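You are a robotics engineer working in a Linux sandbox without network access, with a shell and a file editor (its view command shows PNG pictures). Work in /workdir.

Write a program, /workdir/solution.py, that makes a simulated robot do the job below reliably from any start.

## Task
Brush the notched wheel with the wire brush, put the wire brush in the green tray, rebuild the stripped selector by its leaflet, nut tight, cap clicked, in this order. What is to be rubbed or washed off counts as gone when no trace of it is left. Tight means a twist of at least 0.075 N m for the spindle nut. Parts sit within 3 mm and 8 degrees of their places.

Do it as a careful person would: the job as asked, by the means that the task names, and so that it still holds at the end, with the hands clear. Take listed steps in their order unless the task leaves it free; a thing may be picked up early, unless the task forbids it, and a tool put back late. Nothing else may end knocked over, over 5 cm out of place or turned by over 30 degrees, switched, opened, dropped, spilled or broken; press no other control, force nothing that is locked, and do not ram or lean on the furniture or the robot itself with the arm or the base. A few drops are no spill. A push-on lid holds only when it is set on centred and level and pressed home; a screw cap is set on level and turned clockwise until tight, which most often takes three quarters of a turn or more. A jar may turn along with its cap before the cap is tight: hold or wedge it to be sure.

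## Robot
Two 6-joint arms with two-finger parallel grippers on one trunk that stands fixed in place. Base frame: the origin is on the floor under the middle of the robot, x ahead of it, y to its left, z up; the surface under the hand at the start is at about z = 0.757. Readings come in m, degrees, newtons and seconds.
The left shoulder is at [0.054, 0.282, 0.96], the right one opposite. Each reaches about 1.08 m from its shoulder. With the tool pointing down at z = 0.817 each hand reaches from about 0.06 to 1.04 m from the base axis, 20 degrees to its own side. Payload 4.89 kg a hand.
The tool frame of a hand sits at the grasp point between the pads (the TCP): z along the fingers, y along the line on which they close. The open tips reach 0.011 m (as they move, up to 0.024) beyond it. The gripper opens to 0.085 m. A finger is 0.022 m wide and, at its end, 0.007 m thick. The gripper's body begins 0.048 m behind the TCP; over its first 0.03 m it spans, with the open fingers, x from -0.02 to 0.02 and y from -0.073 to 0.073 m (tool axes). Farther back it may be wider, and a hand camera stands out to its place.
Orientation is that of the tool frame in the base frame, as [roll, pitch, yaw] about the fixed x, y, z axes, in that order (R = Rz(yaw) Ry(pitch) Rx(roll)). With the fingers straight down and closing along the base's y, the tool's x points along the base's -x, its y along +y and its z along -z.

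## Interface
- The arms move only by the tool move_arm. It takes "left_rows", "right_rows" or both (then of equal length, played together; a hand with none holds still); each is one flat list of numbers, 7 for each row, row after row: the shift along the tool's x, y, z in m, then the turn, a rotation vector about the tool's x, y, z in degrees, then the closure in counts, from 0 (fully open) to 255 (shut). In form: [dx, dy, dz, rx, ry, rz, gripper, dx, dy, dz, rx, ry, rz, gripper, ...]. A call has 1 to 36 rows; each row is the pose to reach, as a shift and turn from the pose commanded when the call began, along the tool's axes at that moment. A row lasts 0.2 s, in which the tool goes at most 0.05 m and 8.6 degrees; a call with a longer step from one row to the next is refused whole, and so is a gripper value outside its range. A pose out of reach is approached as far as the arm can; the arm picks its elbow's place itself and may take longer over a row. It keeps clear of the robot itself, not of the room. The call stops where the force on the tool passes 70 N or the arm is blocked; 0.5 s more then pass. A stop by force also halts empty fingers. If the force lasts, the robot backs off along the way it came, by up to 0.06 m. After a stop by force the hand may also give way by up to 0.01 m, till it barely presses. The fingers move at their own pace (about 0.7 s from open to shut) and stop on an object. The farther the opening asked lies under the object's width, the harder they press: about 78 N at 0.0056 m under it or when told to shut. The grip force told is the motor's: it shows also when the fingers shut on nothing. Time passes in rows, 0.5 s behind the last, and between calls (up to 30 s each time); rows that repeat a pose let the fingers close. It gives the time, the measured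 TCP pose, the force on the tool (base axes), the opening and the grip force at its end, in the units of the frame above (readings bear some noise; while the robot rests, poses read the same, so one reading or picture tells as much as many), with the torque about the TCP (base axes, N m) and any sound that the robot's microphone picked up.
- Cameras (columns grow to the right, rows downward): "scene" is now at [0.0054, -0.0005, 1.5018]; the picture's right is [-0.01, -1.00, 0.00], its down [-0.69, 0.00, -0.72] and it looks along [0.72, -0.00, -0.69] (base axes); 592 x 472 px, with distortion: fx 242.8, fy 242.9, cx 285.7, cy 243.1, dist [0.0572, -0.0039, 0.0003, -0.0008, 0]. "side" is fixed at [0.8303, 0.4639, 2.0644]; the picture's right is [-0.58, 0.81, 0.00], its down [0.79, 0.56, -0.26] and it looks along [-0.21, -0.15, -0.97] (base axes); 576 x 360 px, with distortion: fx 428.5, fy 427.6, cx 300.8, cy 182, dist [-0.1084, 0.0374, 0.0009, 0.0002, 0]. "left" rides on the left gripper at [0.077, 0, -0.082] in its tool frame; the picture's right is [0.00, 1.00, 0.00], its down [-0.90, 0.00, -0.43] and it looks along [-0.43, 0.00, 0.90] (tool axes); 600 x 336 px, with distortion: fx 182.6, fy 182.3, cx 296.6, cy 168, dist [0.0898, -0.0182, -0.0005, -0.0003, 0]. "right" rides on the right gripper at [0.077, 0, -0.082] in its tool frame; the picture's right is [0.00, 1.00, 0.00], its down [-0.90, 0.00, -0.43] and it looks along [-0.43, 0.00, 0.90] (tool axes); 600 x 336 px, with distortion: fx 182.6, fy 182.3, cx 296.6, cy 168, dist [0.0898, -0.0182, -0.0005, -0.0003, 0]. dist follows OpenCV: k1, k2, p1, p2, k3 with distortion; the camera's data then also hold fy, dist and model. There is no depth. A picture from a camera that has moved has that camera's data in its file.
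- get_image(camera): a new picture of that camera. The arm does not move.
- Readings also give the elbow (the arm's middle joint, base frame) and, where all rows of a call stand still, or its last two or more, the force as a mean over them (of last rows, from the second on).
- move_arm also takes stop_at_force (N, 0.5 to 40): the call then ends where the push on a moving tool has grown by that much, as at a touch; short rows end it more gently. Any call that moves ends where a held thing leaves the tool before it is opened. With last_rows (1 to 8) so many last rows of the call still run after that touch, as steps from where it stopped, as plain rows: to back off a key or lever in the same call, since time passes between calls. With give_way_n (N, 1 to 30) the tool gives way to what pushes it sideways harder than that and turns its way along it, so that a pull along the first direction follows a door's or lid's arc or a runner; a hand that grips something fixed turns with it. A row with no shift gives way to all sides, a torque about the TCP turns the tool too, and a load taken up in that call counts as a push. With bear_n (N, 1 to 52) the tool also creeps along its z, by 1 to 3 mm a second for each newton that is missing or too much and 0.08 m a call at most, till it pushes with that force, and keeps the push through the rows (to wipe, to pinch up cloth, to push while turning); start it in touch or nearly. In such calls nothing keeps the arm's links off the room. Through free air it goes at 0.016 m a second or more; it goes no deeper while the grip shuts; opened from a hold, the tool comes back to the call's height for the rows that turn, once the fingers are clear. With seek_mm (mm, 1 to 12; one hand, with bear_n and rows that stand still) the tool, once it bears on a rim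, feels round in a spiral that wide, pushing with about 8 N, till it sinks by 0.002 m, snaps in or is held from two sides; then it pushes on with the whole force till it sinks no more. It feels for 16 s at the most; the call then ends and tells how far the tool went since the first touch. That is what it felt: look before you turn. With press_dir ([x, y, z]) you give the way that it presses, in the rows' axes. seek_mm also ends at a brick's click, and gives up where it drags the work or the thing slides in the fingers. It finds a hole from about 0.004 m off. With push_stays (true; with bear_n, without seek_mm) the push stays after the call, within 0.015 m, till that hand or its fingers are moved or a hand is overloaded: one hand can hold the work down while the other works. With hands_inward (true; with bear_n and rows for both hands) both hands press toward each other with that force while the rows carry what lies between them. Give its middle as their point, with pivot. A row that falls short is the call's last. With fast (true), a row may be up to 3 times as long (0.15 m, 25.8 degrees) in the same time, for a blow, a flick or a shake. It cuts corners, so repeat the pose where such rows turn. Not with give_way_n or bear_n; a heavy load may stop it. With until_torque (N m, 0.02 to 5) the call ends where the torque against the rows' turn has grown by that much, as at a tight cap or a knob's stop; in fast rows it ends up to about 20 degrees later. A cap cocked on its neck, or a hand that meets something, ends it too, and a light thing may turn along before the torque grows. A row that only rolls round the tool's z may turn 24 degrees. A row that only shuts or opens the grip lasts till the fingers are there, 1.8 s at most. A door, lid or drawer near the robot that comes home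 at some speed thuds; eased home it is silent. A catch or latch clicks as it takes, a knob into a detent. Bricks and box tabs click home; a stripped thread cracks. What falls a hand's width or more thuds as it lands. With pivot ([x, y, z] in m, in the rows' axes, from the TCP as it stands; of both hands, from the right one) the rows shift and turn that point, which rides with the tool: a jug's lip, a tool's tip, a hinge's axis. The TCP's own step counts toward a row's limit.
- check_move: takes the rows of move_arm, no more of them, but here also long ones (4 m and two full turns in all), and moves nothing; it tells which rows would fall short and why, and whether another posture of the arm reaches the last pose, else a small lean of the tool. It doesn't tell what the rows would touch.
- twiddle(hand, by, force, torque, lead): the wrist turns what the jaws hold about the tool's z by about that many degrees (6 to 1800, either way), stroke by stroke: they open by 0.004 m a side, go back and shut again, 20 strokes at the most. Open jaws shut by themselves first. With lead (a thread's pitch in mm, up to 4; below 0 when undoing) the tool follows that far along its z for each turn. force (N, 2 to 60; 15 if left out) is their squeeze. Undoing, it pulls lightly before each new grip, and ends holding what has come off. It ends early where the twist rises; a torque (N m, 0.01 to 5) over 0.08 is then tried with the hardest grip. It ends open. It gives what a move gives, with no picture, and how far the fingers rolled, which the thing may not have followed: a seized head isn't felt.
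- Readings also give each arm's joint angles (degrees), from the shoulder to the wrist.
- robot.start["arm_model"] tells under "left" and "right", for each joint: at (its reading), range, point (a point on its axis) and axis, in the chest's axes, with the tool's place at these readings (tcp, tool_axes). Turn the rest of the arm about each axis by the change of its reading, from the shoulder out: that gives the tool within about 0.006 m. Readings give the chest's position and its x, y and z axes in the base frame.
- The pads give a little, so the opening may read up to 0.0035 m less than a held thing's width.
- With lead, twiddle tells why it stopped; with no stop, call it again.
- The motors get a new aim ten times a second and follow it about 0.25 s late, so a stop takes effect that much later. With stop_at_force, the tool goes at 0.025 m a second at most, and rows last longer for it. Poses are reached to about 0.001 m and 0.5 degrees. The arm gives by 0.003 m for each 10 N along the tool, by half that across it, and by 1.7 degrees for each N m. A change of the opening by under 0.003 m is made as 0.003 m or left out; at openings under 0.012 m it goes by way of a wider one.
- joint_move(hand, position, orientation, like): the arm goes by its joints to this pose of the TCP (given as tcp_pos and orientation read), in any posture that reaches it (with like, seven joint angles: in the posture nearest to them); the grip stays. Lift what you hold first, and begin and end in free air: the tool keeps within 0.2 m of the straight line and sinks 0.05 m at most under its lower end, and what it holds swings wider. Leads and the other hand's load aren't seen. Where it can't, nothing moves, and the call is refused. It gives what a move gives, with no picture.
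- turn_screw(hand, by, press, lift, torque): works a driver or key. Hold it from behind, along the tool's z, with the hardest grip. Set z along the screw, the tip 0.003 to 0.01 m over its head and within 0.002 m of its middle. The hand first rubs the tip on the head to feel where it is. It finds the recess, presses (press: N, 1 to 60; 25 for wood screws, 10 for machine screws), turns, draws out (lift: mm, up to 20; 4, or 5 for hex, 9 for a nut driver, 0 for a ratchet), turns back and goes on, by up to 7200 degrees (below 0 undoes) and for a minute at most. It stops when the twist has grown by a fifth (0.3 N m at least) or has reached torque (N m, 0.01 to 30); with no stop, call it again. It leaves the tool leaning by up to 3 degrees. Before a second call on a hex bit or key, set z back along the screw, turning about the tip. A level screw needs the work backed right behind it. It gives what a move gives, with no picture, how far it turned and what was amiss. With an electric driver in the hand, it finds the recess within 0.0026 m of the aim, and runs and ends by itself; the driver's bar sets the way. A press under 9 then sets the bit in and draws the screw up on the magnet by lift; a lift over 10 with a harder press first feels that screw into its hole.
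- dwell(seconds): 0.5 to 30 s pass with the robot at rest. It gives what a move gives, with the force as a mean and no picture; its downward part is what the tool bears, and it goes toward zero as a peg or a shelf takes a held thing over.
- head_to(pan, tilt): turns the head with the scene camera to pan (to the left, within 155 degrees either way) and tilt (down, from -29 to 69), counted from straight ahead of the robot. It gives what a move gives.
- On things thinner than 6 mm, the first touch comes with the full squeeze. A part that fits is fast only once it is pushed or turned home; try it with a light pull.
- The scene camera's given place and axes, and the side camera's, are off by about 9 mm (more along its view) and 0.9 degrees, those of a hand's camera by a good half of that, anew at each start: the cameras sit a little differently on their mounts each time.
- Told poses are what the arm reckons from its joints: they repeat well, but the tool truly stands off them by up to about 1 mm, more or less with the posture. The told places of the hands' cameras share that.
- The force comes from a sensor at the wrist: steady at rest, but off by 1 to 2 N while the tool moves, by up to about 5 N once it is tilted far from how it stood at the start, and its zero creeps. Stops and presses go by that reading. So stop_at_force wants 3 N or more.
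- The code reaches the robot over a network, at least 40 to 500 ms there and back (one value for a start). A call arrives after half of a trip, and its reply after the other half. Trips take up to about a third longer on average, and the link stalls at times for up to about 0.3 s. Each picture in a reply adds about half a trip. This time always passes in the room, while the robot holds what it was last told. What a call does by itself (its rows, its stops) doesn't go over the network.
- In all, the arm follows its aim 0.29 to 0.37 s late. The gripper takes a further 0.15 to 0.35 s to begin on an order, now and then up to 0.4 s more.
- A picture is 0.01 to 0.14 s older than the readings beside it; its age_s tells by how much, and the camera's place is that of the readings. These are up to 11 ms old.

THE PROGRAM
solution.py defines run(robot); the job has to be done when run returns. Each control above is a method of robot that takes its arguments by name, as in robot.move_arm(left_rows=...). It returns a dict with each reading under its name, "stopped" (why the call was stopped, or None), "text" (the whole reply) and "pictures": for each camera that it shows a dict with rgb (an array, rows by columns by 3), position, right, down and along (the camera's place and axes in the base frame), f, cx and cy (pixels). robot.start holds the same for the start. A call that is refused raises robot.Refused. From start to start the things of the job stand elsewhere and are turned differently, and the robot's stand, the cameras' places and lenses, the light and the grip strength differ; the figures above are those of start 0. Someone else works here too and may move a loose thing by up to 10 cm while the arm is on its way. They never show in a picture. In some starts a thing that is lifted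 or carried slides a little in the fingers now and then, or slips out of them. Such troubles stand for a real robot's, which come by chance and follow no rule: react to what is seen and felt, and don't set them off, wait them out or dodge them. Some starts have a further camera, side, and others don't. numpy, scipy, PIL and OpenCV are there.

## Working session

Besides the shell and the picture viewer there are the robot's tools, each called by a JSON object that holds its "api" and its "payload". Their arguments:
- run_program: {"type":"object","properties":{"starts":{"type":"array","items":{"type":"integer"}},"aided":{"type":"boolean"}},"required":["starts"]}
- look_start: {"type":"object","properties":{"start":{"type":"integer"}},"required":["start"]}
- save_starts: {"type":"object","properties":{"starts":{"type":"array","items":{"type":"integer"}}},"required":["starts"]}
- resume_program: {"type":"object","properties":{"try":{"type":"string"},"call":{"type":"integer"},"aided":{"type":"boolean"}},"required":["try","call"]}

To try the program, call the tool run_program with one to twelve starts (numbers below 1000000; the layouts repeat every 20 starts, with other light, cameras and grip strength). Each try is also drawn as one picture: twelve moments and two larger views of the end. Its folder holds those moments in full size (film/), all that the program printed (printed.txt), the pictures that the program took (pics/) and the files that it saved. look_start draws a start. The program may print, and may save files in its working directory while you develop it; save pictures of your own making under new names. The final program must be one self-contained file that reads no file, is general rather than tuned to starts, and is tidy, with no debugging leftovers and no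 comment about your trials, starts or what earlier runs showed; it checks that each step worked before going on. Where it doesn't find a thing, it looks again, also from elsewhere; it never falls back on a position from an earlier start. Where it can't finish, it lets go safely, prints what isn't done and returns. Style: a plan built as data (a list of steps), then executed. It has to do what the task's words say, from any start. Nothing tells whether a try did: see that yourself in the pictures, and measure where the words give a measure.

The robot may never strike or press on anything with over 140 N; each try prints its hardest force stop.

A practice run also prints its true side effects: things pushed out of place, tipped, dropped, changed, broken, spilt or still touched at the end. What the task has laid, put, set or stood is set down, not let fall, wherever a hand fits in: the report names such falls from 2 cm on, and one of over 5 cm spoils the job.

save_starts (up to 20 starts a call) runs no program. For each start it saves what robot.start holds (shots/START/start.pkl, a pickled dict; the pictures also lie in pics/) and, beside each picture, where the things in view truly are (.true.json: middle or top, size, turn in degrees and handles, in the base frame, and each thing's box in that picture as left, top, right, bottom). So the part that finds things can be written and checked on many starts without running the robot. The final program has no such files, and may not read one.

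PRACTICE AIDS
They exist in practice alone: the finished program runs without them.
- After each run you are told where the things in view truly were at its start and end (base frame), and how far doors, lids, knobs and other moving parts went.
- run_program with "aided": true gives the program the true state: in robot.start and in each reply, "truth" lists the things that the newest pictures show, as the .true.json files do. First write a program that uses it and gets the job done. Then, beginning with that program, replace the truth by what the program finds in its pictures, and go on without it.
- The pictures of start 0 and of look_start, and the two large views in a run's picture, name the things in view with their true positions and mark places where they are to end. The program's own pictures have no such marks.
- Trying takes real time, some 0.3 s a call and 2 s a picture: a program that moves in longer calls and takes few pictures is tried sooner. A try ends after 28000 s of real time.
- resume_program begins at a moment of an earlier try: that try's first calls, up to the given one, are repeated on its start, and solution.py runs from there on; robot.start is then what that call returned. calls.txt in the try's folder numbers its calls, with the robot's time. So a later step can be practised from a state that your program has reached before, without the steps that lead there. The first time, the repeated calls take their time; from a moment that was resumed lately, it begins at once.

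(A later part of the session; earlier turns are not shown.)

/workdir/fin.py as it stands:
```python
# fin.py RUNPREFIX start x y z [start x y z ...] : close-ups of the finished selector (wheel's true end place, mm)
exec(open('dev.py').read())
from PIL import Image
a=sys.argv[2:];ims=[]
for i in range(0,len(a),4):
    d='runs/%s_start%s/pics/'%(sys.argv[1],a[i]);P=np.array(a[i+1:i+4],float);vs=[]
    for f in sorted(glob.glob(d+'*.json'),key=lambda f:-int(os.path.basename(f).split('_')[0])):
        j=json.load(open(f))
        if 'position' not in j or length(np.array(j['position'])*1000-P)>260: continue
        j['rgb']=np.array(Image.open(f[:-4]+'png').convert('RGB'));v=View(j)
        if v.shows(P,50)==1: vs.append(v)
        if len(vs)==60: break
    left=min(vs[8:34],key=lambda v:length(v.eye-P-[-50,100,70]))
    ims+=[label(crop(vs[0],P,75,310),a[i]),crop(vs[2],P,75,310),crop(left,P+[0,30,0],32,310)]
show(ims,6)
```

{"api": "run_program", "payload": {"starts": [218,301,303,308,310,319]}}

```text
start 218: the program ran to its end; ended at 1616 s after 912 calls; force stops 0; side effects: none; picture: runs/045_start218/film.png
truly, at the start (base frame, m): wire brush middle [0.913, -0.091, 0.771], turned 82.0 degrees; notched wheel middle [0.751, 0.062, 0.782], turned 96.0 degrees; green tray top [0.758, -0.324, 0.761], turned -79.0 degrees; shift arm middle [0.722, -0.13, 0.774], turned 166.0 degrees; selector spindle middle [0.766, -0.013, 0.797], turned -84.0 degrees; lever spring middle [0.56, 0.377, 0.763], turned -115.0 degrees; detent lever middle [0.72, 0.493, 0.762], turned -163.0 degrees; brass shoe middle [0.587, 0.414, 0.77], turned -100.0 degrees; cable adjuster middle [0.661, -0.02, 0.771], turned 6.0 degrees; cable adjuster middle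 [0.668, -0.082, 0.771], turned 6.0 degrees; spindle nut middle [0.655, 0.296, 0.77], turned -22.0 degrees; black pivot cap middle [0.663, 0.334, 0.77], turned 36.0 degrees; green tray middle [0.758, -0.324, 0.764], turned -79.0 degrees; selector housing middle [0.735, 0.186, 0.809], turned -84.0 degrees; selector parts board middle [0.693, 0.171, 0.77], turned -84.0 degrees; piston middle [0.682, -0.545, 0.789], turned -54.0 degrees
truly, at the end (base frame, m): wire brush middle [0.758, -0.325, 0.775], turned -79.0 degrees; notched wheel middle [0.734, 0.185, 0.837], turned -86.0 degrees; green tray top [0.758, -0.324, 0.761], turned -79.0 degrees; shift arm middle [0.714, 0.183, 0.799], turned -84.0 degrees; selector spindle middle [0.734, 0.185, 0.821], turned -86.0 degrees; lever spring middle [0.755, 0.23, 0.831], turned 115.0 degrees; detent lever middle [0.744, 0.229, 0.837], turned -85.0 degrees; brass shoe middle [0.688, 0.18, 0.803], turned -85.0 degrees; cable adjuster middle [0.77, 0.129, 0.832], turned 5.0 degrees; cable adjuster middle [0.749, 0.127, 0.832], turned 6.0 degrees; spindle nut middle [0.734, 0.185, 0.85], turned -158.0 degrees; black pivot cap middle [0.755, 0.23, 0.851], turned 40.0 degrees; piston middle [0.682, -0.545, 0.789], turned -54.0 degrees; stator plate middle [0.677, -0.631, 0.768], turned -74.0 degrees
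truly, parts that move: roller lever turns from 0 (shut) to 18 (open) degrees: 0 at the start, 0 to 0 on the way, 0 at the end; selector wheel turns from -36 (shut) to 36 (open) degrees: 0 at the start, 0 to 0 on the way, 0 at the end; lever roller turns from 0 (shut) to 360 (open) degrees: 0 at the start, 0 to 0 on the way, 0 at the end; degreaser spray trigger turns from 0 (shut) to 20 (open) degrees: -0 at the start, -0 to -0 on the way, -0 at the end
set the notched wheel down: the notched wheel slipped from the fingers
All steps are done.

start 301: the program ran to its end; ended at 1600 s after 954 calls; force stops 0; side effects: none; picture: runs/045_start301/film.png
truly, at the start (base frame, m): wire brush middle [0.915, -0.22, 0.78], turned 59.0 degrees; notched wheel middle [0.773, -0.078, 0.791], turned 81.0 degrees; green tray top [0.685, -0.463, 0.769], turned -92.0 degrees; shift arm middle [0.643, -0.041, 0.783], turned -79.0 degrees; selector spindle middle [0.767, -0.157, 0.806], turned -99.0 degrees; lever spring middle [0.873, 0.13, 0.772], turned 13.0 degrees; detent lever middle [0.79, 0.376, 0.771], turned 3.0 degrees; brass shoe middle [0.702, 0.086, 0.779], turned -58.0 degrees; cable adjuster middle [0.661, -0.135, 0.78], turned -9.0 degrees; cable adjuster middle [0.651, -0.198, 0.78], turned -9.0 degrees; spindle nut middle [0.832, 0.187, 0.779], turned 10.0 degrees; black pivot cap middle [0.795, 0.251, 0.779], turned -45.0 degrees; green tray middle [0.685, -0.463, 0.772], turned -92.0 degrees; selector parts board middle [0.745, 0.046, 0.779], turned -99.0 degrees; selector housing middle [0.791, 0.049, 0.818], turned -99.0 degrees; piston middle [0.545, -0.641, 0.794], turned -69.0 degrees
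truly, at the end (base frame, m): wire brush middle [0.686, -0.463, 0.784], turned -92.0 degrees; notched wheel middle [0.79, 0.048, 0.847], turned -99.0 degrees; green tray top [0.685, -0.463, 0.769], turned -92.0 degrees; shift arm middle [0.77, 0.053, 0.808], turned -101.0 degrees; selector spindle middle [0.79, 0.048, 0.831], turned -99.0 degrees; lever spring middle [0.823, 0.087, 0.841], turned 80.0 degrees; detent lever middle [0.811, 0.089, 0.847], turned -100.0 degrees; brass shoe middle [0.744, 0.057, 0.812], turned -101.0 degrees; cable adjuster middle [0.811, -0.017, 0.842], turned -10.0 degrees; cable adjuster middle [0.789, -0.013, 0.843], turned -10.0 degrees; spindle nut middle [0.79, 0.048, 0.86], turned -167.0 degrees; black pivot cap middle [0.823, 0.087, 0.862], turned -55.0 degrees; piston middle [0.545, -0.641, 0.794], turned -69.0 degrees; stator plate middle [0.517, -0.723, 0.775], turned -89.0 degrees; green tray middle [0.685, -0.463, 0.772], turned -92.0 degrees
truly, parts that move: roller lever turns from 0 (shut) to 18 (open) degrees: 0.1 at the start, 0.1 to 0.1 on the way, 0.1 at the end; selector wheel turns from -36 (shut) to 36 (open) degrees: 0 at the start, 0 to 0 on the way, 0 at the end; lever roller turns from 0 (shut) to 360 (open) degrees: 0.2 at the start, 0.2 to 0.2 on the way, 0.2 at the end; degreaser spray trigger turns from 0 (shut) to 20 (open) degrees: -0 at the start, -0 to -0 on the way, -0 at the end
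All steps are done.

start 303: the program ran to its end; ended at 1803 s after 966 calls; force stops 0; side effects: none; picture: runs/045_start303/film.png
truly, at the start (base frame, m): wire brush middle [0.929, -0.037, 0.771], turned 17.0 degrees; notched wheel middle [0.735, 0.131, 0.782], turned 90.0 degrees; green tray top [0.693, -0.242, 0.761], turned -77.0 degrees; shift arm middle [0.584, 0.364, 0.77], turned -175.0 degrees; selector spindle middle [0.742, 0.055, 0.797], turned -90.0 degrees; lever spring middle [0.797, 0.45, 0.764], turned -85.0 degrees; detent lever middle [0.578, 0.241, 0.765], turned -158.0 degrees; brass shoe middle [0.63, 0.26, 0.771], turned 89.0 degrees; cable adjuster middle [0.638, 0.06, 0.771], turned 0.0 degrees; cable adjuster middle [0.637, -0.001, 0.771], turned 0.0 degrees; spindle nut middle [0.671, 0.335, 0.77], turned 129.0 degrees; black pivot cap middle [0.691, 0.421, 0.771], turned -155.0 degrees; selector housing middle [0.734, 0.254, 0.809], turned -90.0 degrees; selector parts board middle [0.69, 0.245, 0.771], turned -90.0 degrees; green tray middle [0.693, -0.242, 0.764], turned -77.0 degrees; piston middle [0.599, -0.465, 0.787], turned -60.0 degrees
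truly, at the end (base frame, m): wire brush middle [0.692, -0.241, 0.775], turned -76.0 degrees; notched wheel middle [0.732, 0.254, 0.836], turned -91.0 degrees; green tray top [0.693, -0.242, 0.761], turned -77.0 degrees; shift arm middle [0.712, 0.254, 0.799], turned -91.0 degrees; selector spindle middle [0.732, 0.254, 0.821], turned -91.0 degrees; lever spring middle [0.757, 0.296, 0.831], turned -23.0 degrees; detent lever middle [0.746, 0.295, 0.837], turned -89.0 degrees; brass shoe middle [0.687, 0.254, 0.803], turned 89.0 degrees; cable adjuster middle [0.762, 0.195, 0.832], turned -1.0 degrees; cable adjuster middle [0.741, 0.195, 0.832], turned -1.0 degrees; spindle nut middle [0.732, 0.254, 0.849], turned 19.0 degrees; black pivot cap middle [0.757, 0.296, 0.851], turned -161.0 degrees; piston middle [0.599, -0.465, 0.787], turned -60.0 degrees; stator plate middle [0.584, -0.55, 0.767], turned -80.0 degrees; grease tin lid middle [0.518, -0.795, 0.805], turned -90.0 degrees
truly, parts that move: roller lever turns from 0 (shut) to 18 (open) degrees: 0 at the start, 0 to 0 on the way, 0 at the end; selector wheel turns from -36 (shut) to 36 (open) degrees: 0 at the start, 0 to 0 on the way, 0 at the end; degreaser spray trigger turns from 0 (shut) to 20 (open) degrees: -0 at the start, -0 to -0 on the way, -0 at the end; lever roller turns from 0 (shut) to 360 (open) degrees: 0 at the start, 0 to 0 on the way, 0 at the end
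All steps are done.

start 308: the program ran to its end; ended at 1488 s after 866 calls; force stops 0; side effects: none; picture: runs/045_start308/film.png
truly, at the start (base frame, m): wire brush middle [0.792, 0.027, 0.781], turned 78.0 degrees; notched wheel middle [0.575, 0.127, 0.789], turned 1.0 degrees; green tray top [0.556, -0.259, 0.77], turned -81.0 degrees; shift arm middle [0.47, 0.031, 0.779], turned -18.0 degrees; selector spindle middle [0.641, 0.053, 0.807], turned -87.0 degrees; lever spring middle [0.65, 0.38, 0.781], turned 97.0 degrees; detent lever middle [0.47, 0.217, 0.775], turned -45.0 degrees; brass shoe middle [0.571, 0.447, 0.78], turned -89.0 degrees; cable adjuster middle [0.533, 0.051, 0.78], turned 3.0 degrees; cable adjuster middle [0.537, -0.013, 0.78], turned 3.0 degrees; spindle nut middle [0.553, 0.326, 0.779], turned -169.0 degrees; black pivot cap middle [0.508, 0.433, 0.78], turned -148.0 degrees; selector wheel middle [0.829, 0.481, 0.813], turned to 0.0 degrees (shut -36.0, open 36.0); roller lever middle [0.829, 0.528, 0.82], turned to 0.1 degrees (shut 0.0, open 18.0); selector housing middle [0.619, 0.258, 0.819], turned -87.0 degrees; gear selector middle [0.834, 0.483, 0.795], turned -67.0 degrees
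truly, at the end (base frame, m): wire brush middle [0.556, -0.258, 0.785], turned -80.0 degrees; notched wheel middle [0.619, 0.257, 0.848], turned -88.0 degrees; green tray top [0.556, -0.259, 0.77], turned -81.0 degrees; shift arm middle [0.597, 0.257, 0.809], turned -87.0 degrees; detent lever middle [0.63, 0.301, 0.848], turned -85.0 degrees; brass shoe middle [0.571, 0.255, 0.813], turned -90.0 degrees; cable adjuster middle [0.653, 0.198, 0.843], turned 3.0 degrees; cable adjuster middle [0.631, 0.197, 0.843], turned 2.0 degrees; spindle nut middle [0.619, 0.257, 0.861], turned -125.0 degrees; black pivot cap middle [0.642, 0.302, 0.863], turned -170.0 degrees; piston middle [0.528, -0.469, 0.794], turned -57.0 degrees; stator plate middle [0.519, -0.555, 0.777], turned -77.0 degrees; grease tin lid middle [0.469, -0.803, 0.812], turned -87.0 degrees
truly, parts that move: selector wheel turns from -36 (shut) to 36 (open) degrees: 0 at the start, 0 to 0 on the way, 0 at the end; roller lever turns from 0 (shut) to 18 (open) degrees: 0.1 at the start, 0.1 to 0.1 on the way, 0.1 at the end; lever roller turns from 0 (shut) to 360 (open) degrees: 0.1 at the start, 0.1 to 0.1 on the way, 0.1 at the end
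All steps are done.

start 310: the program ran to its end; ended at 1634 s after 907 calls; force stops 0; side effects: none; picture: runs/045_start310/film.png
truly, at the start (base frame, m): wire brush middle [0.99, -0.272, 0.782], turned 165.0 degrees; notched wheel middle [0.835, -0.07, 0.791], turned 170.0 degrees; green tray top [0.752, -0.44, 0.771], turned -74.0 degrees; shift arm middle [0.781, -0.239, 0.786], turned -81.0 degrees; selector spindle middle [0.802, -0.132, 0.808], turned -93.0 degrees; lever spring middle [0.716, -0.038, 0.783], turned -132.0 degrees; detent lever middle [0.766, 0.355, 0.782], turned -116.0 degrees; brass shoe middle [0.708, 0.025, 0.781], turned -93.0 degrees; cable adjuster middle [0.695, -0.122, 0.782], turned -3.0 degrees; cable adjuster middle [0.692, -0.185, 0.782], turned -3.0 degrees; spindle nut middle [0.81, 0.206, 0.781], turned 5.0 degrees; black pivot cap middle [0.844, 0.267, 0.781], turned -169.0 degrees; selector housing middle [0.803, 0.072, 0.82], turned -93.0 degrees; selector parts board middle [0.758, 0.065, 0.781], turned -93.0 degrees; green tray middle [0.752, -0.44, 0.774], turned -74.0 degrees; piston middle [0.631, -0.64, 0.798], turned -63.0 degrees
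truly, at the end (base frame, m): wire brush middle [0.753, -0.438, 0.786], turned 106.0 degrees; notched wheel middle [0.803, 0.071, 0.849], turned -94.0 degrees; green tray top [0.752, -0.44, 0.771], turned -74.0 degrees; shift arm middle [0.782, 0.074, 0.81], turned -94.0 degrees; selector spindle middle [0.803, 0.072, 0.832], turned -94.0 degrees; lever spring middle [0.831, 0.113, 0.843], turned -50.0 degrees; detent lever middle [0.819, 0.113, 0.849], turned -93.0 degrees; brass shoe middle [0.756, 0.075, 0.814], turned -94.0 degrees; cable adjuster middle [0.83, 0.01, 0.844], turned -4.0 degrees; cable adjuster middle [0.808, 0.011, 0.844], turned -5.0 degrees; spindle nut middle [0.803, 0.072, 0.861], turned 33.0 degrees; black pivot cap middle [0.831, 0.113, 0.863], turned -175.0 degrees; piston middle [0.631, -0.64, 0.798], turned -63.0 degrees
truly, parts that move: roller lever turns from 0 (shut) to 18 (open) degrees: 0 at the start, 0 to 0 on the way, 0 at the end; selector wheel turns from -36 (shut) to 36 (open) degrees: 0 at the start, 0 to 0 on the way, 0 at the end; lever roller turns from 0 (shut) to 360 (open) degrees: 0.1 at the start, 0.1 to 0.1 on the way, 0.1 at the end; degreaser spray trigger turns from 0 (shut) to 20 (open) degrees: -0 at the start, -0 to -0 on the way, -0 at the end
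All steps are done.

start 319: the program ran to its end; ended at 2011 s after 929 calls; force stops 0; side effects: none; picture: runs/045_start319/film.png
truly, at the start (base frame, m): wire brush middle [0.927, 0.032, 0.765], turned 87.0 degrees; notched wheel middle [0.756, 0.165, 0.775], turned -88.0 degrees; green tray top [0.722, -0.23, 0.754], turned -94.0 degrees; shift arm middle [0.544, 0.375, 0.762], turned -154.0 degrees; selector spindle middle [0.74, 0.086, 0.79], turned -85.0 degrees; lever spring middle [0.591, 0.479, 0.765], turned -13.0 degrees; detent lever middle [0.534, 0.516, 0.755], turned -70.0 degrees; brass shoe middle [0.596, 0.514, 0.764], turned -86.0 degrees; cable adjuster middle [0.636, 0.081, 0.764], turned 5.0 degrees; cable adjuster middle [0.641, 0.02, 0.764], turned 5.0 degrees; spindle nut middle [0.642, 0.411, 0.763], turned 42.0 degrees; black pivot cap middle [0.682, 0.559, 0.764], turned -97.0 degrees; selector housing middle [0.713, 0.284, 0.802], turned -85.0 degrees; green tray middle [0.722, -0.23, 0.757], turned -94.0 degrees; selector parts board middle [0.67, 0.271, 0.764], turned -85.0 degrees
truly, at the end (base frame, m): wire brush middle [0.722, -0.233, 0.768], turned 86.0 degrees; notched wheel middle [0.712, 0.284, 0.83], turned -86.0 degrees; green tray top [0.722, -0.23, 0.754], turned -94.0 degrees; shift arm middle [0.691, 0.283, 0.792], turned -86.0 degrees; selector spindle middle [0.712, 0.285, 0.814], turned -86.0 degrees; cable adjuster middle [0.747, 0.228, 0.825], turned 4.0 degrees; cable adjuster middle [0.726, 0.227, 0.825], turned 4.0 degrees; piston middle [0.647, -0.445, 0.779], turned -55.0 degrees; stator plate middle [0.64, -0.531, 0.761], turned -75.0 degrees
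truly, parts that move: roller lever turns from 0 (shut) to 18 (open) degrees: 0.1 at the start, 0.1 to 0.1 on the way, 0.1 at the end; selector wheel turns from -36 (shut) to 36 (open) degrees: 0 at the start, 0 to 0 on the way, 0 at the end; degreaser spray trigger turns from 0 (shut) to 20 (open) degrees: -0 at the start, -0 to -0 on the way, -0 at the end; lever roller turns from 0 (shut) to 360 (open) degrees: 0.2 at the start, 0.2 to 0.2 on the way, 0.2 at the end
All steps are done.
```

```bash
cd /workdir && cmp solution.py bak/solution045.py && echo same && python3 fin.py 045 218 734 185 837 301 790 48 847 303 732 254 836 308 619 257 848 310 803 71 849 319 712 284 830
```

```text
same
```

View /workdir/v/a.png

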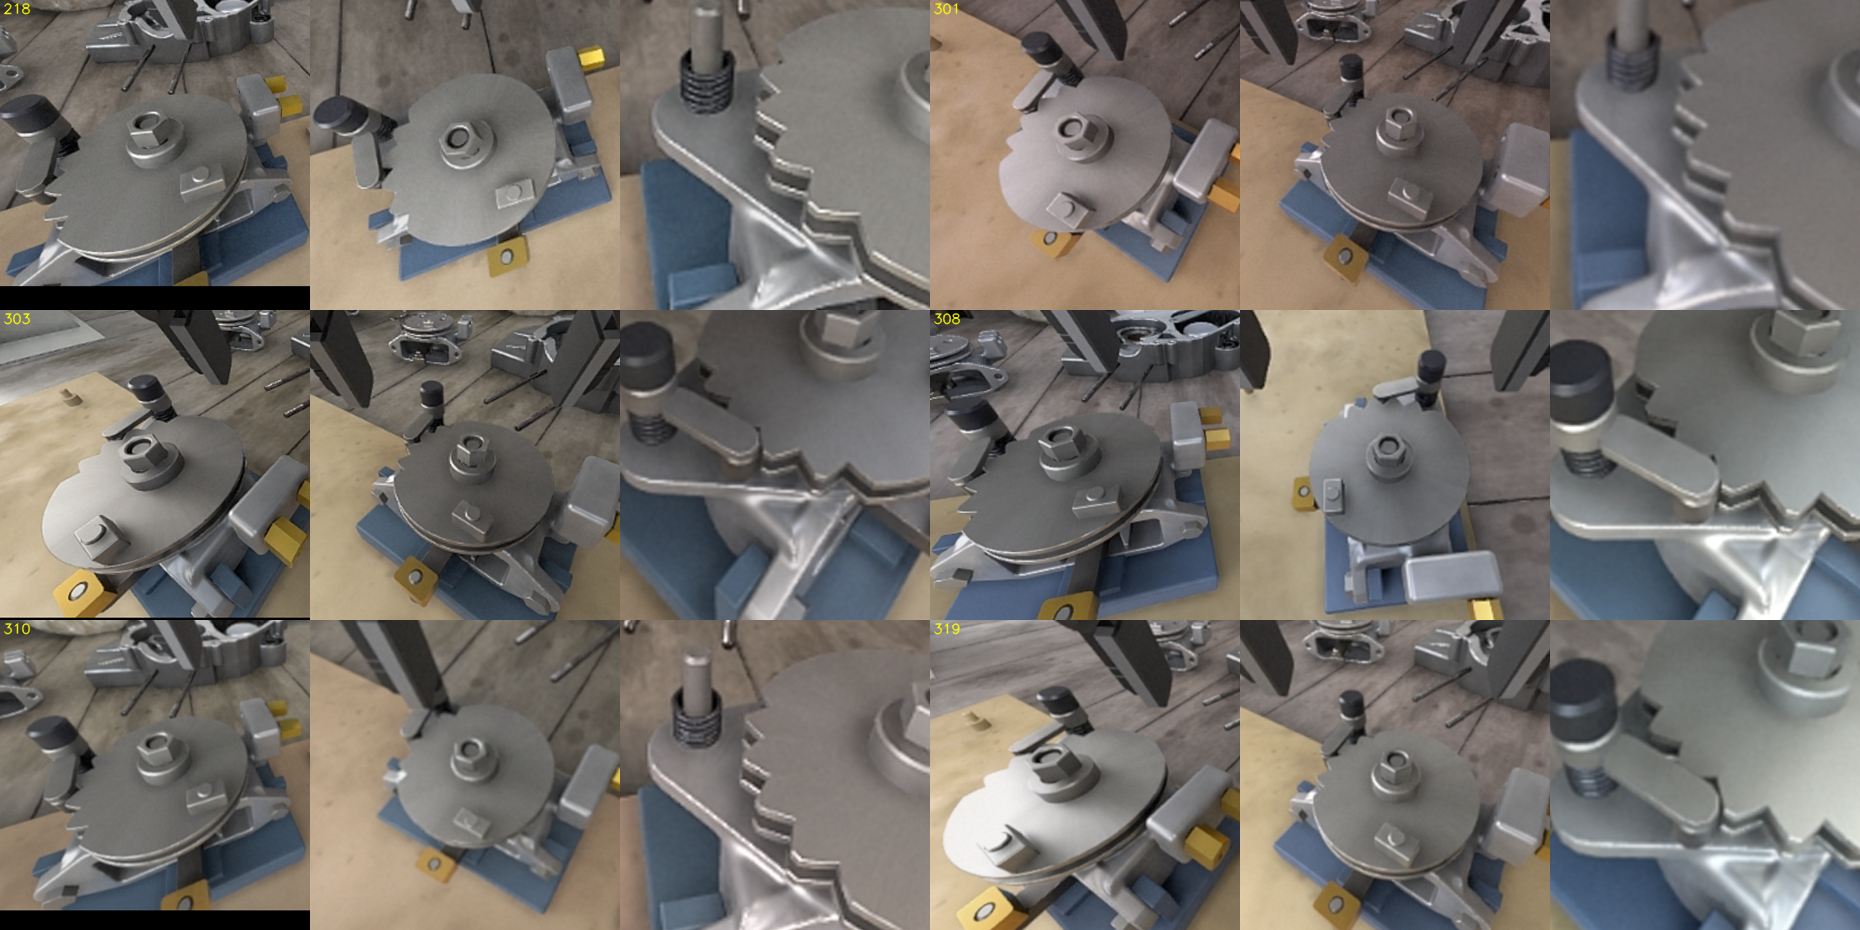

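{"api": "run_program", "payload": {"starts": [318,302,305,309,312,315]}}

```text
start 318: the program ran to its end; ended at 1954 s after 955 calls; force stops 0; side effects: none; picture: runs/046_start318/film.png
truly, at the start (base frame, m): wire brush middle [0.913, -0.091, 0.771], turned 82.0 degrees; notched wheel middle [0.751, 0.062, 0.782], turned 96.0 degrees; green tray top [0.758, -0.324, 0.761], turned -79.0 degrees; shift arm middle [0.723, -0.131, 0.773], turned 166.0 degrees; selector spindle middle [0.766, -0.013, 0.797], turned -84.0 degrees; lever spring middle [0.56, 0.377, 0.763], turned -115.0 degrees; detent lever middle [0.717, 0.498, 0.762], turned -163.0 degrees; brass shoe middle [0.587, 0.414, 0.77], turned -100.0 degrees; cable adjuster middle [0.661, -0.02, 0.771], turned 6.0 degrees; cable adjuster middle [0.668, -0.082, 0.771], turned 6.0 degrees; spindle nut middle [0.655, 0.296, 0.77], turned -22.0 degrees; black pivot cap middle [0.663, 0.334, 0.77], turned 36.0 degrees; green tray middle [0.758, -0.324, 0.764], turned -79.0 degrees; selector housing middle [0.735, 0.186, 0.809], turned -84.0 degrees; selector parts board middle [0.693, 0.171, 0.77], turned -84.0 degrees; piston middle [0.682, -0.545, 0.789], turned -54.0 degrees
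truly, at the end (base frame, m): wire brush middle [0.758, -0.324, 0.775], turned -79.0 degrees; notched wheel middle [0.735, 0.185, 0.837], turned -84.0 degrees; green tray top [0.758, -0.324, 0.761], turned -79.0 degrees; shift arm middle [0.714, 0.184, 0.799], turned -85.0 degrees; selector spindle middle [0.735, 0.185, 0.821], turned -85.0 degrees; lever spring middle [0.755, 0.23, 0.831], turned 121.0 degrees; detent lever middle [0.743, 0.228, 0.837], turned -82.0 degrees; brass shoe middle [0.689, 0.181, 0.803], turned -86.0 degrees; cable adjuster middle [0.771, 0.13, 0.832], turned 5.0 degrees; cable adjuster middle [0.75, 0.127, 0.832], turned 5.0 degrees; spindle nut middle [0.735, 0.185, 0.85], turned -150.0 degrees; black pivot cap middle [0.755, 0.23, 0.851], turned 44.0 degrees; piston middle [0.682, -0.545, 0.789], turned -54.0 degrees; stator plate middle [0.677, -0.631, 0.768], turned -74.0 degrees
truly, parts that move: roller lever turns from 0 (shut) to 18 (open) degrees: 0 at the start, 0 to 0 on the way, 0 at the end; selector wheel turns from -36 (shut) to 36 (open) degrees: 0 at the start, 0 to 0 on the way, 0 at the end; lever roller turns from 0 (shut) to 360 (open) degrees: 0 at the start, 0 to 0 on the way, 0 at the end
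brush the notched wheel: the wire brush has been moved
brush the notched wheel: the bristles missed the wheel
All steps are done.

start 302: the program ran to its end; ended at 1616 s after 802 calls; force stops 0; side effects: none; picture: runs/046_start302/film.png
truly, at the start (base frame, m): wire brush middle [0.889, -0.198, 0.771], turned 148.0 degrees; notched wheel middle [0.672, 0.014, 0.782], turned 84.0 degrees; green tray top [0.608, -0.346, 0.761], turned -79.0 degrees; shift arm middle [0.574, 0.184, 0.775], turned -50.0 degrees; selector spindle middle [0.67, -0.064, 0.797], turned -96.0 degrees; lever spring middle [0.519, 0.012, 0.763], turned -20.0 degrees; detent lever middle [0.753, 0.313, 0.771], turned 158.0 degrees; brass shoe middle [0.561, 0.441, 0.762], turned 166.0 degrees; cable adjuster middle [0.565, -0.048, 0.771], turned -6.0 degrees; cable adjuster middle [0.558, -0.11, 0.771], turned -6.0 degrees; spindle nut middle [0.658, 0.292, 0.77], turned 146.0 degrees; black pivot cap middle [0.643, 0.373, 0.77], turned 65.0 degrees; green tray middle [0.608, -0.346, 0.763], turned -79.0 degrees; selector housing middle [0.684, 0.139, 0.809], turned -96.0 degrees; selector parts board middle [0.639, 0.134, 0.77], turned -96.0 degrees; selector wheel middle [0.929, 0.323, 0.805], turned to 0.0 degrees (shut -36.0, open 36.0)
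truly, at the end (base frame, m): wire brush middle [0.604, -0.348, 0.777], turned 116.0 degrees; notched wheel middle [0.439, 0.001, 0.765], turned -7.0 degrees; green tray top [0.574, -0.345, 0.761], turned -90.0 degrees; shift arm middle [0.574, 0.184, 0.775], turned -50.0 degrees; selector spindle middle [0.67, -0.064, 0.797], turned -96.0 degrees; lever spring middle [0.519, 0.012, 0.763], turned -20.0 degrees; detent lever middle [0.753, 0.313, 0.771], turned 158.0 degrees; brass shoe middle [0.561, 0.441, 0.762], turned 166.0 degrees; cable adjuster middle [0.565, -0.048, 0.771], turned -6.0 degrees; cable adjuster middle [0.558, -0.11, 0.771], turned -6.0 degrees; spindle nut middle [0.658, 0.292, 0.77], turned 146.0 degrees; black pivot cap middle [0.643, 0.373, 0.77], turned 65.0 degrees; piston middle [0.47, -0.562, 0.786], turned -66.0 degrees; stator plate middle [0.445, -0.644, 0.767], turned -86.0 degrees; green tray middle [0.574, -0.345, 0.763], turned -90.0 degrees
truly, parts that move: selector wheel turns from -36 (shut) to 36 (open) degrees: 0 at the start, 0 to 0 on the way, 0 at the end; degreaser spray trigger turns from 0 (shut) to 20 (open) degrees: -0 at the start, -0 to -0 on the way, -0 at the end; roller lever turns from 0 (shut) to 18 (open) degrees: 0.1 at the start, 0.1 to 0.1 on the way, 0.1 at the end; lever roller turns from 0 (shut) to 360 (open) degrees: 0.2 at the start, 0.2 to 0.2 on the way, 0.2 at the end
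put the wire brush in the green tray: the brush does not lie in the tray
put the wire brush in the green tray: no hand can get at the wire brush
put the wire brush in the green tray: no hand can get at the wire brush
put the wire brush in the green tray: no hand can get at the wire brush
put the wire brush in the green tray: no hand can get at the wire brush
put the wire brush in the green tray: no hand can get at the wire brush
put the wire brush in the green tray: no hand can get at the wire brush
Not done: put the wire brush in the green tray; slide in the shift arm; put in the spindle; put on the notched wheel; screw the nut tight; turn the wheel back to its middle notch; put on the spring; put on the detent lever; put on the cap; press the cap until it clicks; put on the brass shoe; plug in the back cable adjuster; plug in the front cable adjuster; push the cable adjusters home; see that the wheel still stands straight; see that the wire brush is still in the green tray

start 305: the program ran to its end; ended at 1870 s after 968 calls; force stops 0; side effects: none; picture: runs/046_start305/film.png
truly, at the start (base frame, m): wire brush middle [0.866, -0.458, 0.778], turned 141.0 degrees; notched wheel middle [0.732, -0.193, 0.789], turned 78.0 degrees; green tray top [0.608, -0.547, 0.768], turned -99.0 degrees; shift arm middle [0.64, -0.132, 0.782], turned 73.0 degrees; selector spindle middle [0.723, -0.267, 0.803], turned -102.0 degrees; lever spring middle [0.848, 0.213, 0.771], turned 177.0 degrees; detent lever middle [0.754, 0.235, 0.77], turned 112.0 degrees; brass shoe middle [0.808, 0.092, 0.778], turned -76.0 degrees; cable adjuster middle [0.624, -0.242, 0.778], turned -12.0 degrees; cable adjuster middle [0.612, -0.3, 0.778], turned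 -12.0 degrees; spindle nut middle [0.758, 0.084, 0.777], turned 136.0 degrees; black pivot cap middle [0.784, 0.134, 0.778], turned -44.0 degrees; green tray middle [0.608, -0.547, 0.771], turned -99.0 degrees
truly, at the end (base frame, m): wire brush middle [0.607, -0.546, 0.782], turned 81.0 degrees; notched wheel middle [0.755, -0.074, 0.842], turned -104.0 degrees; green tray top [0.608, -0.547, 0.768], turned -99.0 degrees; shift arm middle [0.736, -0.07, 0.805], turned -103.0 degrees; selector spindle middle [0.755, -0.074, 0.826], turned -104.0 degrees; lever spring middle [0.788, -0.039, 0.836], turned 167.0 degrees; detent lever middle [0.777, -0.037, 0.842], turned -102.0 degrees; brass shoe middle [0.711, -0.064, 0.809], turned -102.0 degrees; cable adjuster middle [0.771, -0.136, 0.837], turned -14.0 degrees; cable adjuster middle [0.751, -0.132, 0.837], turned -14.0 degrees; spindle nut middle [0.755, -0.074, 0.854], turned -88.0 degrees; black pivot cap middle [0.788, -0.039, 0.856], turned -43.0 degrees; green tray middle [0.608, -0.547, 0.771], turned -99.0 degrees; piston middle [0.475, -0.751, 0.795], turned -72.0 degrees
truly, parts that move: roller lever turns from 0 (shut) to 18 (open) degrees: 0 at the start, 0 to 0 on the way, 0 at the end; selector wheel turns from -36 (shut) to 36 (open) degrees: 0 at the start, 0 to 0 on the way, 0 at the end; degreaser spray trigger turns from 0 (shut) to 20 (open) degrees: -0 at the start, -0 to -0 on the way, -0 at the end; lever roller turns from 0 (shut) to 360 (open) degrees: 0 at the start, 0 to 0 on the way, 0 at the end
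plug in the front cable adjuster: the cable adjuster does not go home
plug in the front cable adjuster: the fingers missed the cable adjuster
All steps are done.

start 309: the program ran to its end; ended at 2008 s after 938 calls; force stops 0; side effects: none; picture: runs/046_start309/film.png
truly, at the start (base frame, m): wire brush middle [0.823, -0.085, 0.767], turned -175.0 degrees; notched wheel middle [0.693, 0.069, 0.771], turned 161.0 degrees; green tray top [0.539, -0.298, 0.757], turned -104.0 degrees; shift arm middle [0.63, 0.364, 0.77], turned -28.0 degrees; selector spindle middle [0.639, -0.004, 0.792], turned -94.0 degrees; lever spring middle [0.7, 0.364, 0.768], turned 2.0 degrees; detent lever middle [0.722, 0.488, 0.758], turned 140.0 degrees; brass shoe middle [0.63, 0.477, 0.766], turned -53.0 degrees; cable adjuster middle [0.536, 0.008, 0.767], turned -4.0 degrees; cable adjuster middle [0.532, -0.053, 0.767], turned -4.0 degrees; spindle nut middle [0.642, 0.299, 0.766], turned 154.0 degrees; black pivot cap middle [0.558, 0.335, 0.766], turned 76.0 degrees; green tray middle [0.539, -0.298, 0.76], turned -104.0 degrees; roller lever middle [0.89, 0.431, 0.803], turned to 0.0 degrees (shut 0.0, open 18.0); selector wheel middle [0.884, 0.388, 0.797], turned to 0.0 degrees (shut -36.0, open 36.0); rubber clog middle [0.837, -0.446, 0.787], turned -99.0 degrees
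truly, at the end (base frame, m): wire brush middle [0.54, -0.298, 0.771], turned -104.0 degrees; notched wheel middle [0.644, 0.193, 0.831], turned -95.0 degrees; green tray top [0.539, -0.298, 0.757], turned -104.0 degrees; shift arm middle [0.624, 0.196, 0.794], turned -95.0 degrees; detent lever middle [0.66, 0.234, 0.832], turned -92.0 degrees; brass shoe middle [0.599, 0.198, 0.798], turned -97.0 degrees; cable adjuster middle [0.669, 0.134, 0.827], turned -5.0 degrees; cable adjuster middle [0.648, 0.135, 0.827], turned -6.0 degrees; spindle nut middle [0.644, 0.194, 0.844], turned -127.0 degrees; piston middle [0.461, -0.514, 0.782], turned -64.0 degrees; stator plate middle [0.44, -0.598, 0.763], turned 96.0 degrees; degreaser spray trigger middle [0.795, -0.714, 0.978], turned to -0.0 degrees (shut 0.0, open 20.0); parts wash pan middle [0.585, -0.744, 0.791], turned -94.0 degrees
truly, parts that move: roller lever turns from 0 (shut) to 18 (open) degrees: 0 at the start, 0 to 0 on the way, 0 at the end; selector wheel turns from -36 (shut) to 36 (open) degrees: 0 at the start, 0 to 0 on the way, 0 at the end; degreaser spray trigger turns from 0 (shut) to 20 (open) degrees: -0 at the start, -0 to -0 on the way, -0 at the end; lever roller turns from 0 (shut) to 360 (open) degrees: 0 at the start, 0 to 0 on the way, 0 at the end
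slide in the shift arm: the shift arm slipped from the fingers
put on the notched wheel: the notched wheel slipped from the fingers
All steps are done.

start 312: the program ran to its end; ended at 1701 s after 855 calls; force stops 0; side effects: none; picture: runs/046_start312/film.png
truly, at the start (base frame, m): wire brush middle [0.939, 0.046, 0.78], turned 173.0 degrees; notched wheel middle [0.664, 0.175, 0.791], turned 101.0 degrees; green tray top [0.648, -0.229, 0.77], turned -76.0 degrees; shift arm middle [0.665, 0.409, 0.784], turned 13.0 degrees; selector spindle middle [0.684, 0.104, 0.805], turned -79.0 degrees; lever spring middle [0.553, 0.115, 0.781], turned -15.0 degrees; detent lever middle [0.553, 0.456, 0.78], turned -141.0 degrees; brass shoe middle [0.514, 0.31, 0.78], turned -168.0 degrees; cable adjuster middle [0.583, 0.09, 0.78], turned 11.0 degrees; cable adjuster middle [0.594, 0.031, 0.78], turned 11.0 degrees; spindle nut middle [0.541, 0.405, 0.779], turned 128.0 degrees; black pivot cap middle [0.582, 0.514, 0.78], turned 47.0 degrees; green tray middle [0.648, -0.229, 0.773], turned -76.0 degrees; selector housing middle [0.641, 0.293, 0.817], turned -79.0 degrees; selector parts board middle [0.6, 0.276, 0.78], turned -79.0 degrees; selector wheel middle [0.823, 0.541, 0.816], turned to 0.0 degrees (shut -36.0, open 36.0)
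truly, at the end (base frame, m): wire brush middle [0.647, -0.227, 0.784], turned -76.0 degrees; notched wheel middle [0.64, 0.292, 0.844], turned -80.0 degrees; green tray top [0.648, -0.229, 0.77], turned -76.0 degrees; shift arm middle [0.62, 0.29, 0.807], turned -80.0 degrees; selector spindle middle [0.64, 0.293, 0.828], turned -80.0 degrees; detent lever middle [0.645, 0.335, 0.844], turned -78.0 degrees; brass shoe middle [0.596, 0.285, 0.811], turned -82.0 degrees; cable adjuster middle [0.678, 0.241, 0.839], turned 9.0 degrees; cable adjuster middle [0.658, 0.238, 0.839], turned 9.0 degrees; piston middle [0.642, -0.438, 0.798], turned -49.0 degrees; stator plate middle [0.642, -0.525, 0.778], turned -69.0 degrees
truly, parts that move: selector wheel turns from -36 (shut) to 36 (open) degrees: 0 at the start, 0 to 0 on the way, 0 at the end; roller lever turns from 0 (shut) to 18 (open) degrees: 0.1 at the start, 0.1 to 0.1 on the way, 0.1 at the end; degreaser spray trigger turns from 0 (shut) to 20 (open) degrees: -0 at the start, -0 to -0 on the way, -0 at the end; lever roller turns from 0 (shut) to 360 (open) degrees: 0.2 at the start, 0.2 to 0.2 on the way, 0.2 at the end
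All steps are done.

start 315: the program ran to its end; ended at 2130 s after 1037 calls; force stops 0; side effects: none; picture: runs/046_start315/film.png
truly, at the start (base frame, m): wire brush middle [0.87, -0.491, 0.778], turned 14.0 degrees; notched wheel middle [0.677, -0.251, 0.789], turned 66.0 degrees; green tray top [0.555, -0.586, 0.767], turned -92.0 degrees; shift arm middle [0.567, -0.19, 0.782], turned 132.0 degrees; selector spindle middle [0.662, -0.316, 0.805], turned -104.0 degrees; lever spring middle [0.591, 0.04, 0.779], turned 136.0 degrees; detent lever middle [0.671, 0.144, 0.778], turned 0.0 degrees; brass shoe middle [0.783, 0.13, 0.777], turned 122.0 degrees; cable adjuster middle [0.556, -0.285, 0.778], turned -14.0 degrees; cable adjuster middle [0.54, -0.348, 0.778], turned -14.0 degrees; spindle nut middle [0.647, -0.053, 0.777], turned 93.0 degrees; black pivot cap middle [0.64, -0.013, 0.777], turned -104.0 degrees; selector housing middle [0.703, -0.11, 0.817], turned -104.0 degrees; green tray middle [0.555, -0.586, 0.77], turned -92.0 degrees; selector parts board middle [0.656, -0.109, 0.777], turned -104.0 degrees; piston middle [0.399, -0.777, 0.793], turned -74.0 degrees
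truly, at the end (base frame, m): wire brush middle [0.554, -0.584, 0.782], turned -91.0 degrees; notched wheel middle [0.701, -0.11, 0.847], turned -105.0 degrees; green tray top [0.555, -0.586, 0.767], turned -92.0 degrees; shift arm middle [0.681, -0.104, 0.807], turned -104.0 degrees; detent lever middle [0.726, -0.071, 0.847], turned -103.0 degrees; brass shoe middle [0.655, -0.098, 0.811], turned 75.0 degrees; cable adjuster middle [0.717, -0.178, 0.842], turned -15.0 degrees; cable adjuster middle [0.696, -0.172, 0.842], turned -16.0 degrees; spindle nut middle [0.702, -0.11, 0.86], turned -88.0 degrees; black pivot cap middle [0.738, -0.073, 0.862], turned -147.0 degrees; green tray middle [0.555, -0.586, 0.77], turned -92.0 degrees; piston middle [0.399, -0.777, 0.793], turned -74.0 degrees
truly, parts that move: roller lever turns from 0 (shut) to 18 (open) degrees: 0.1 at the start, 0.1 to 0.1 on the way, 0.1 at the end; selector wheel turns from -36 (shut) to 36 (open) degrees: 0 at the start, 0 to 0 on the way, 0 at the end; lever roller turns from 0 (shut) to 360 (open) degrees: 0.2 at the start, 0.2 to 0.2 on the way, 0.2 at the end
screw the nut tight: the spindle nut slipped from the fingers
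screw the nut tight: the spindle nut slipped from the fingers
All steps are done.
```

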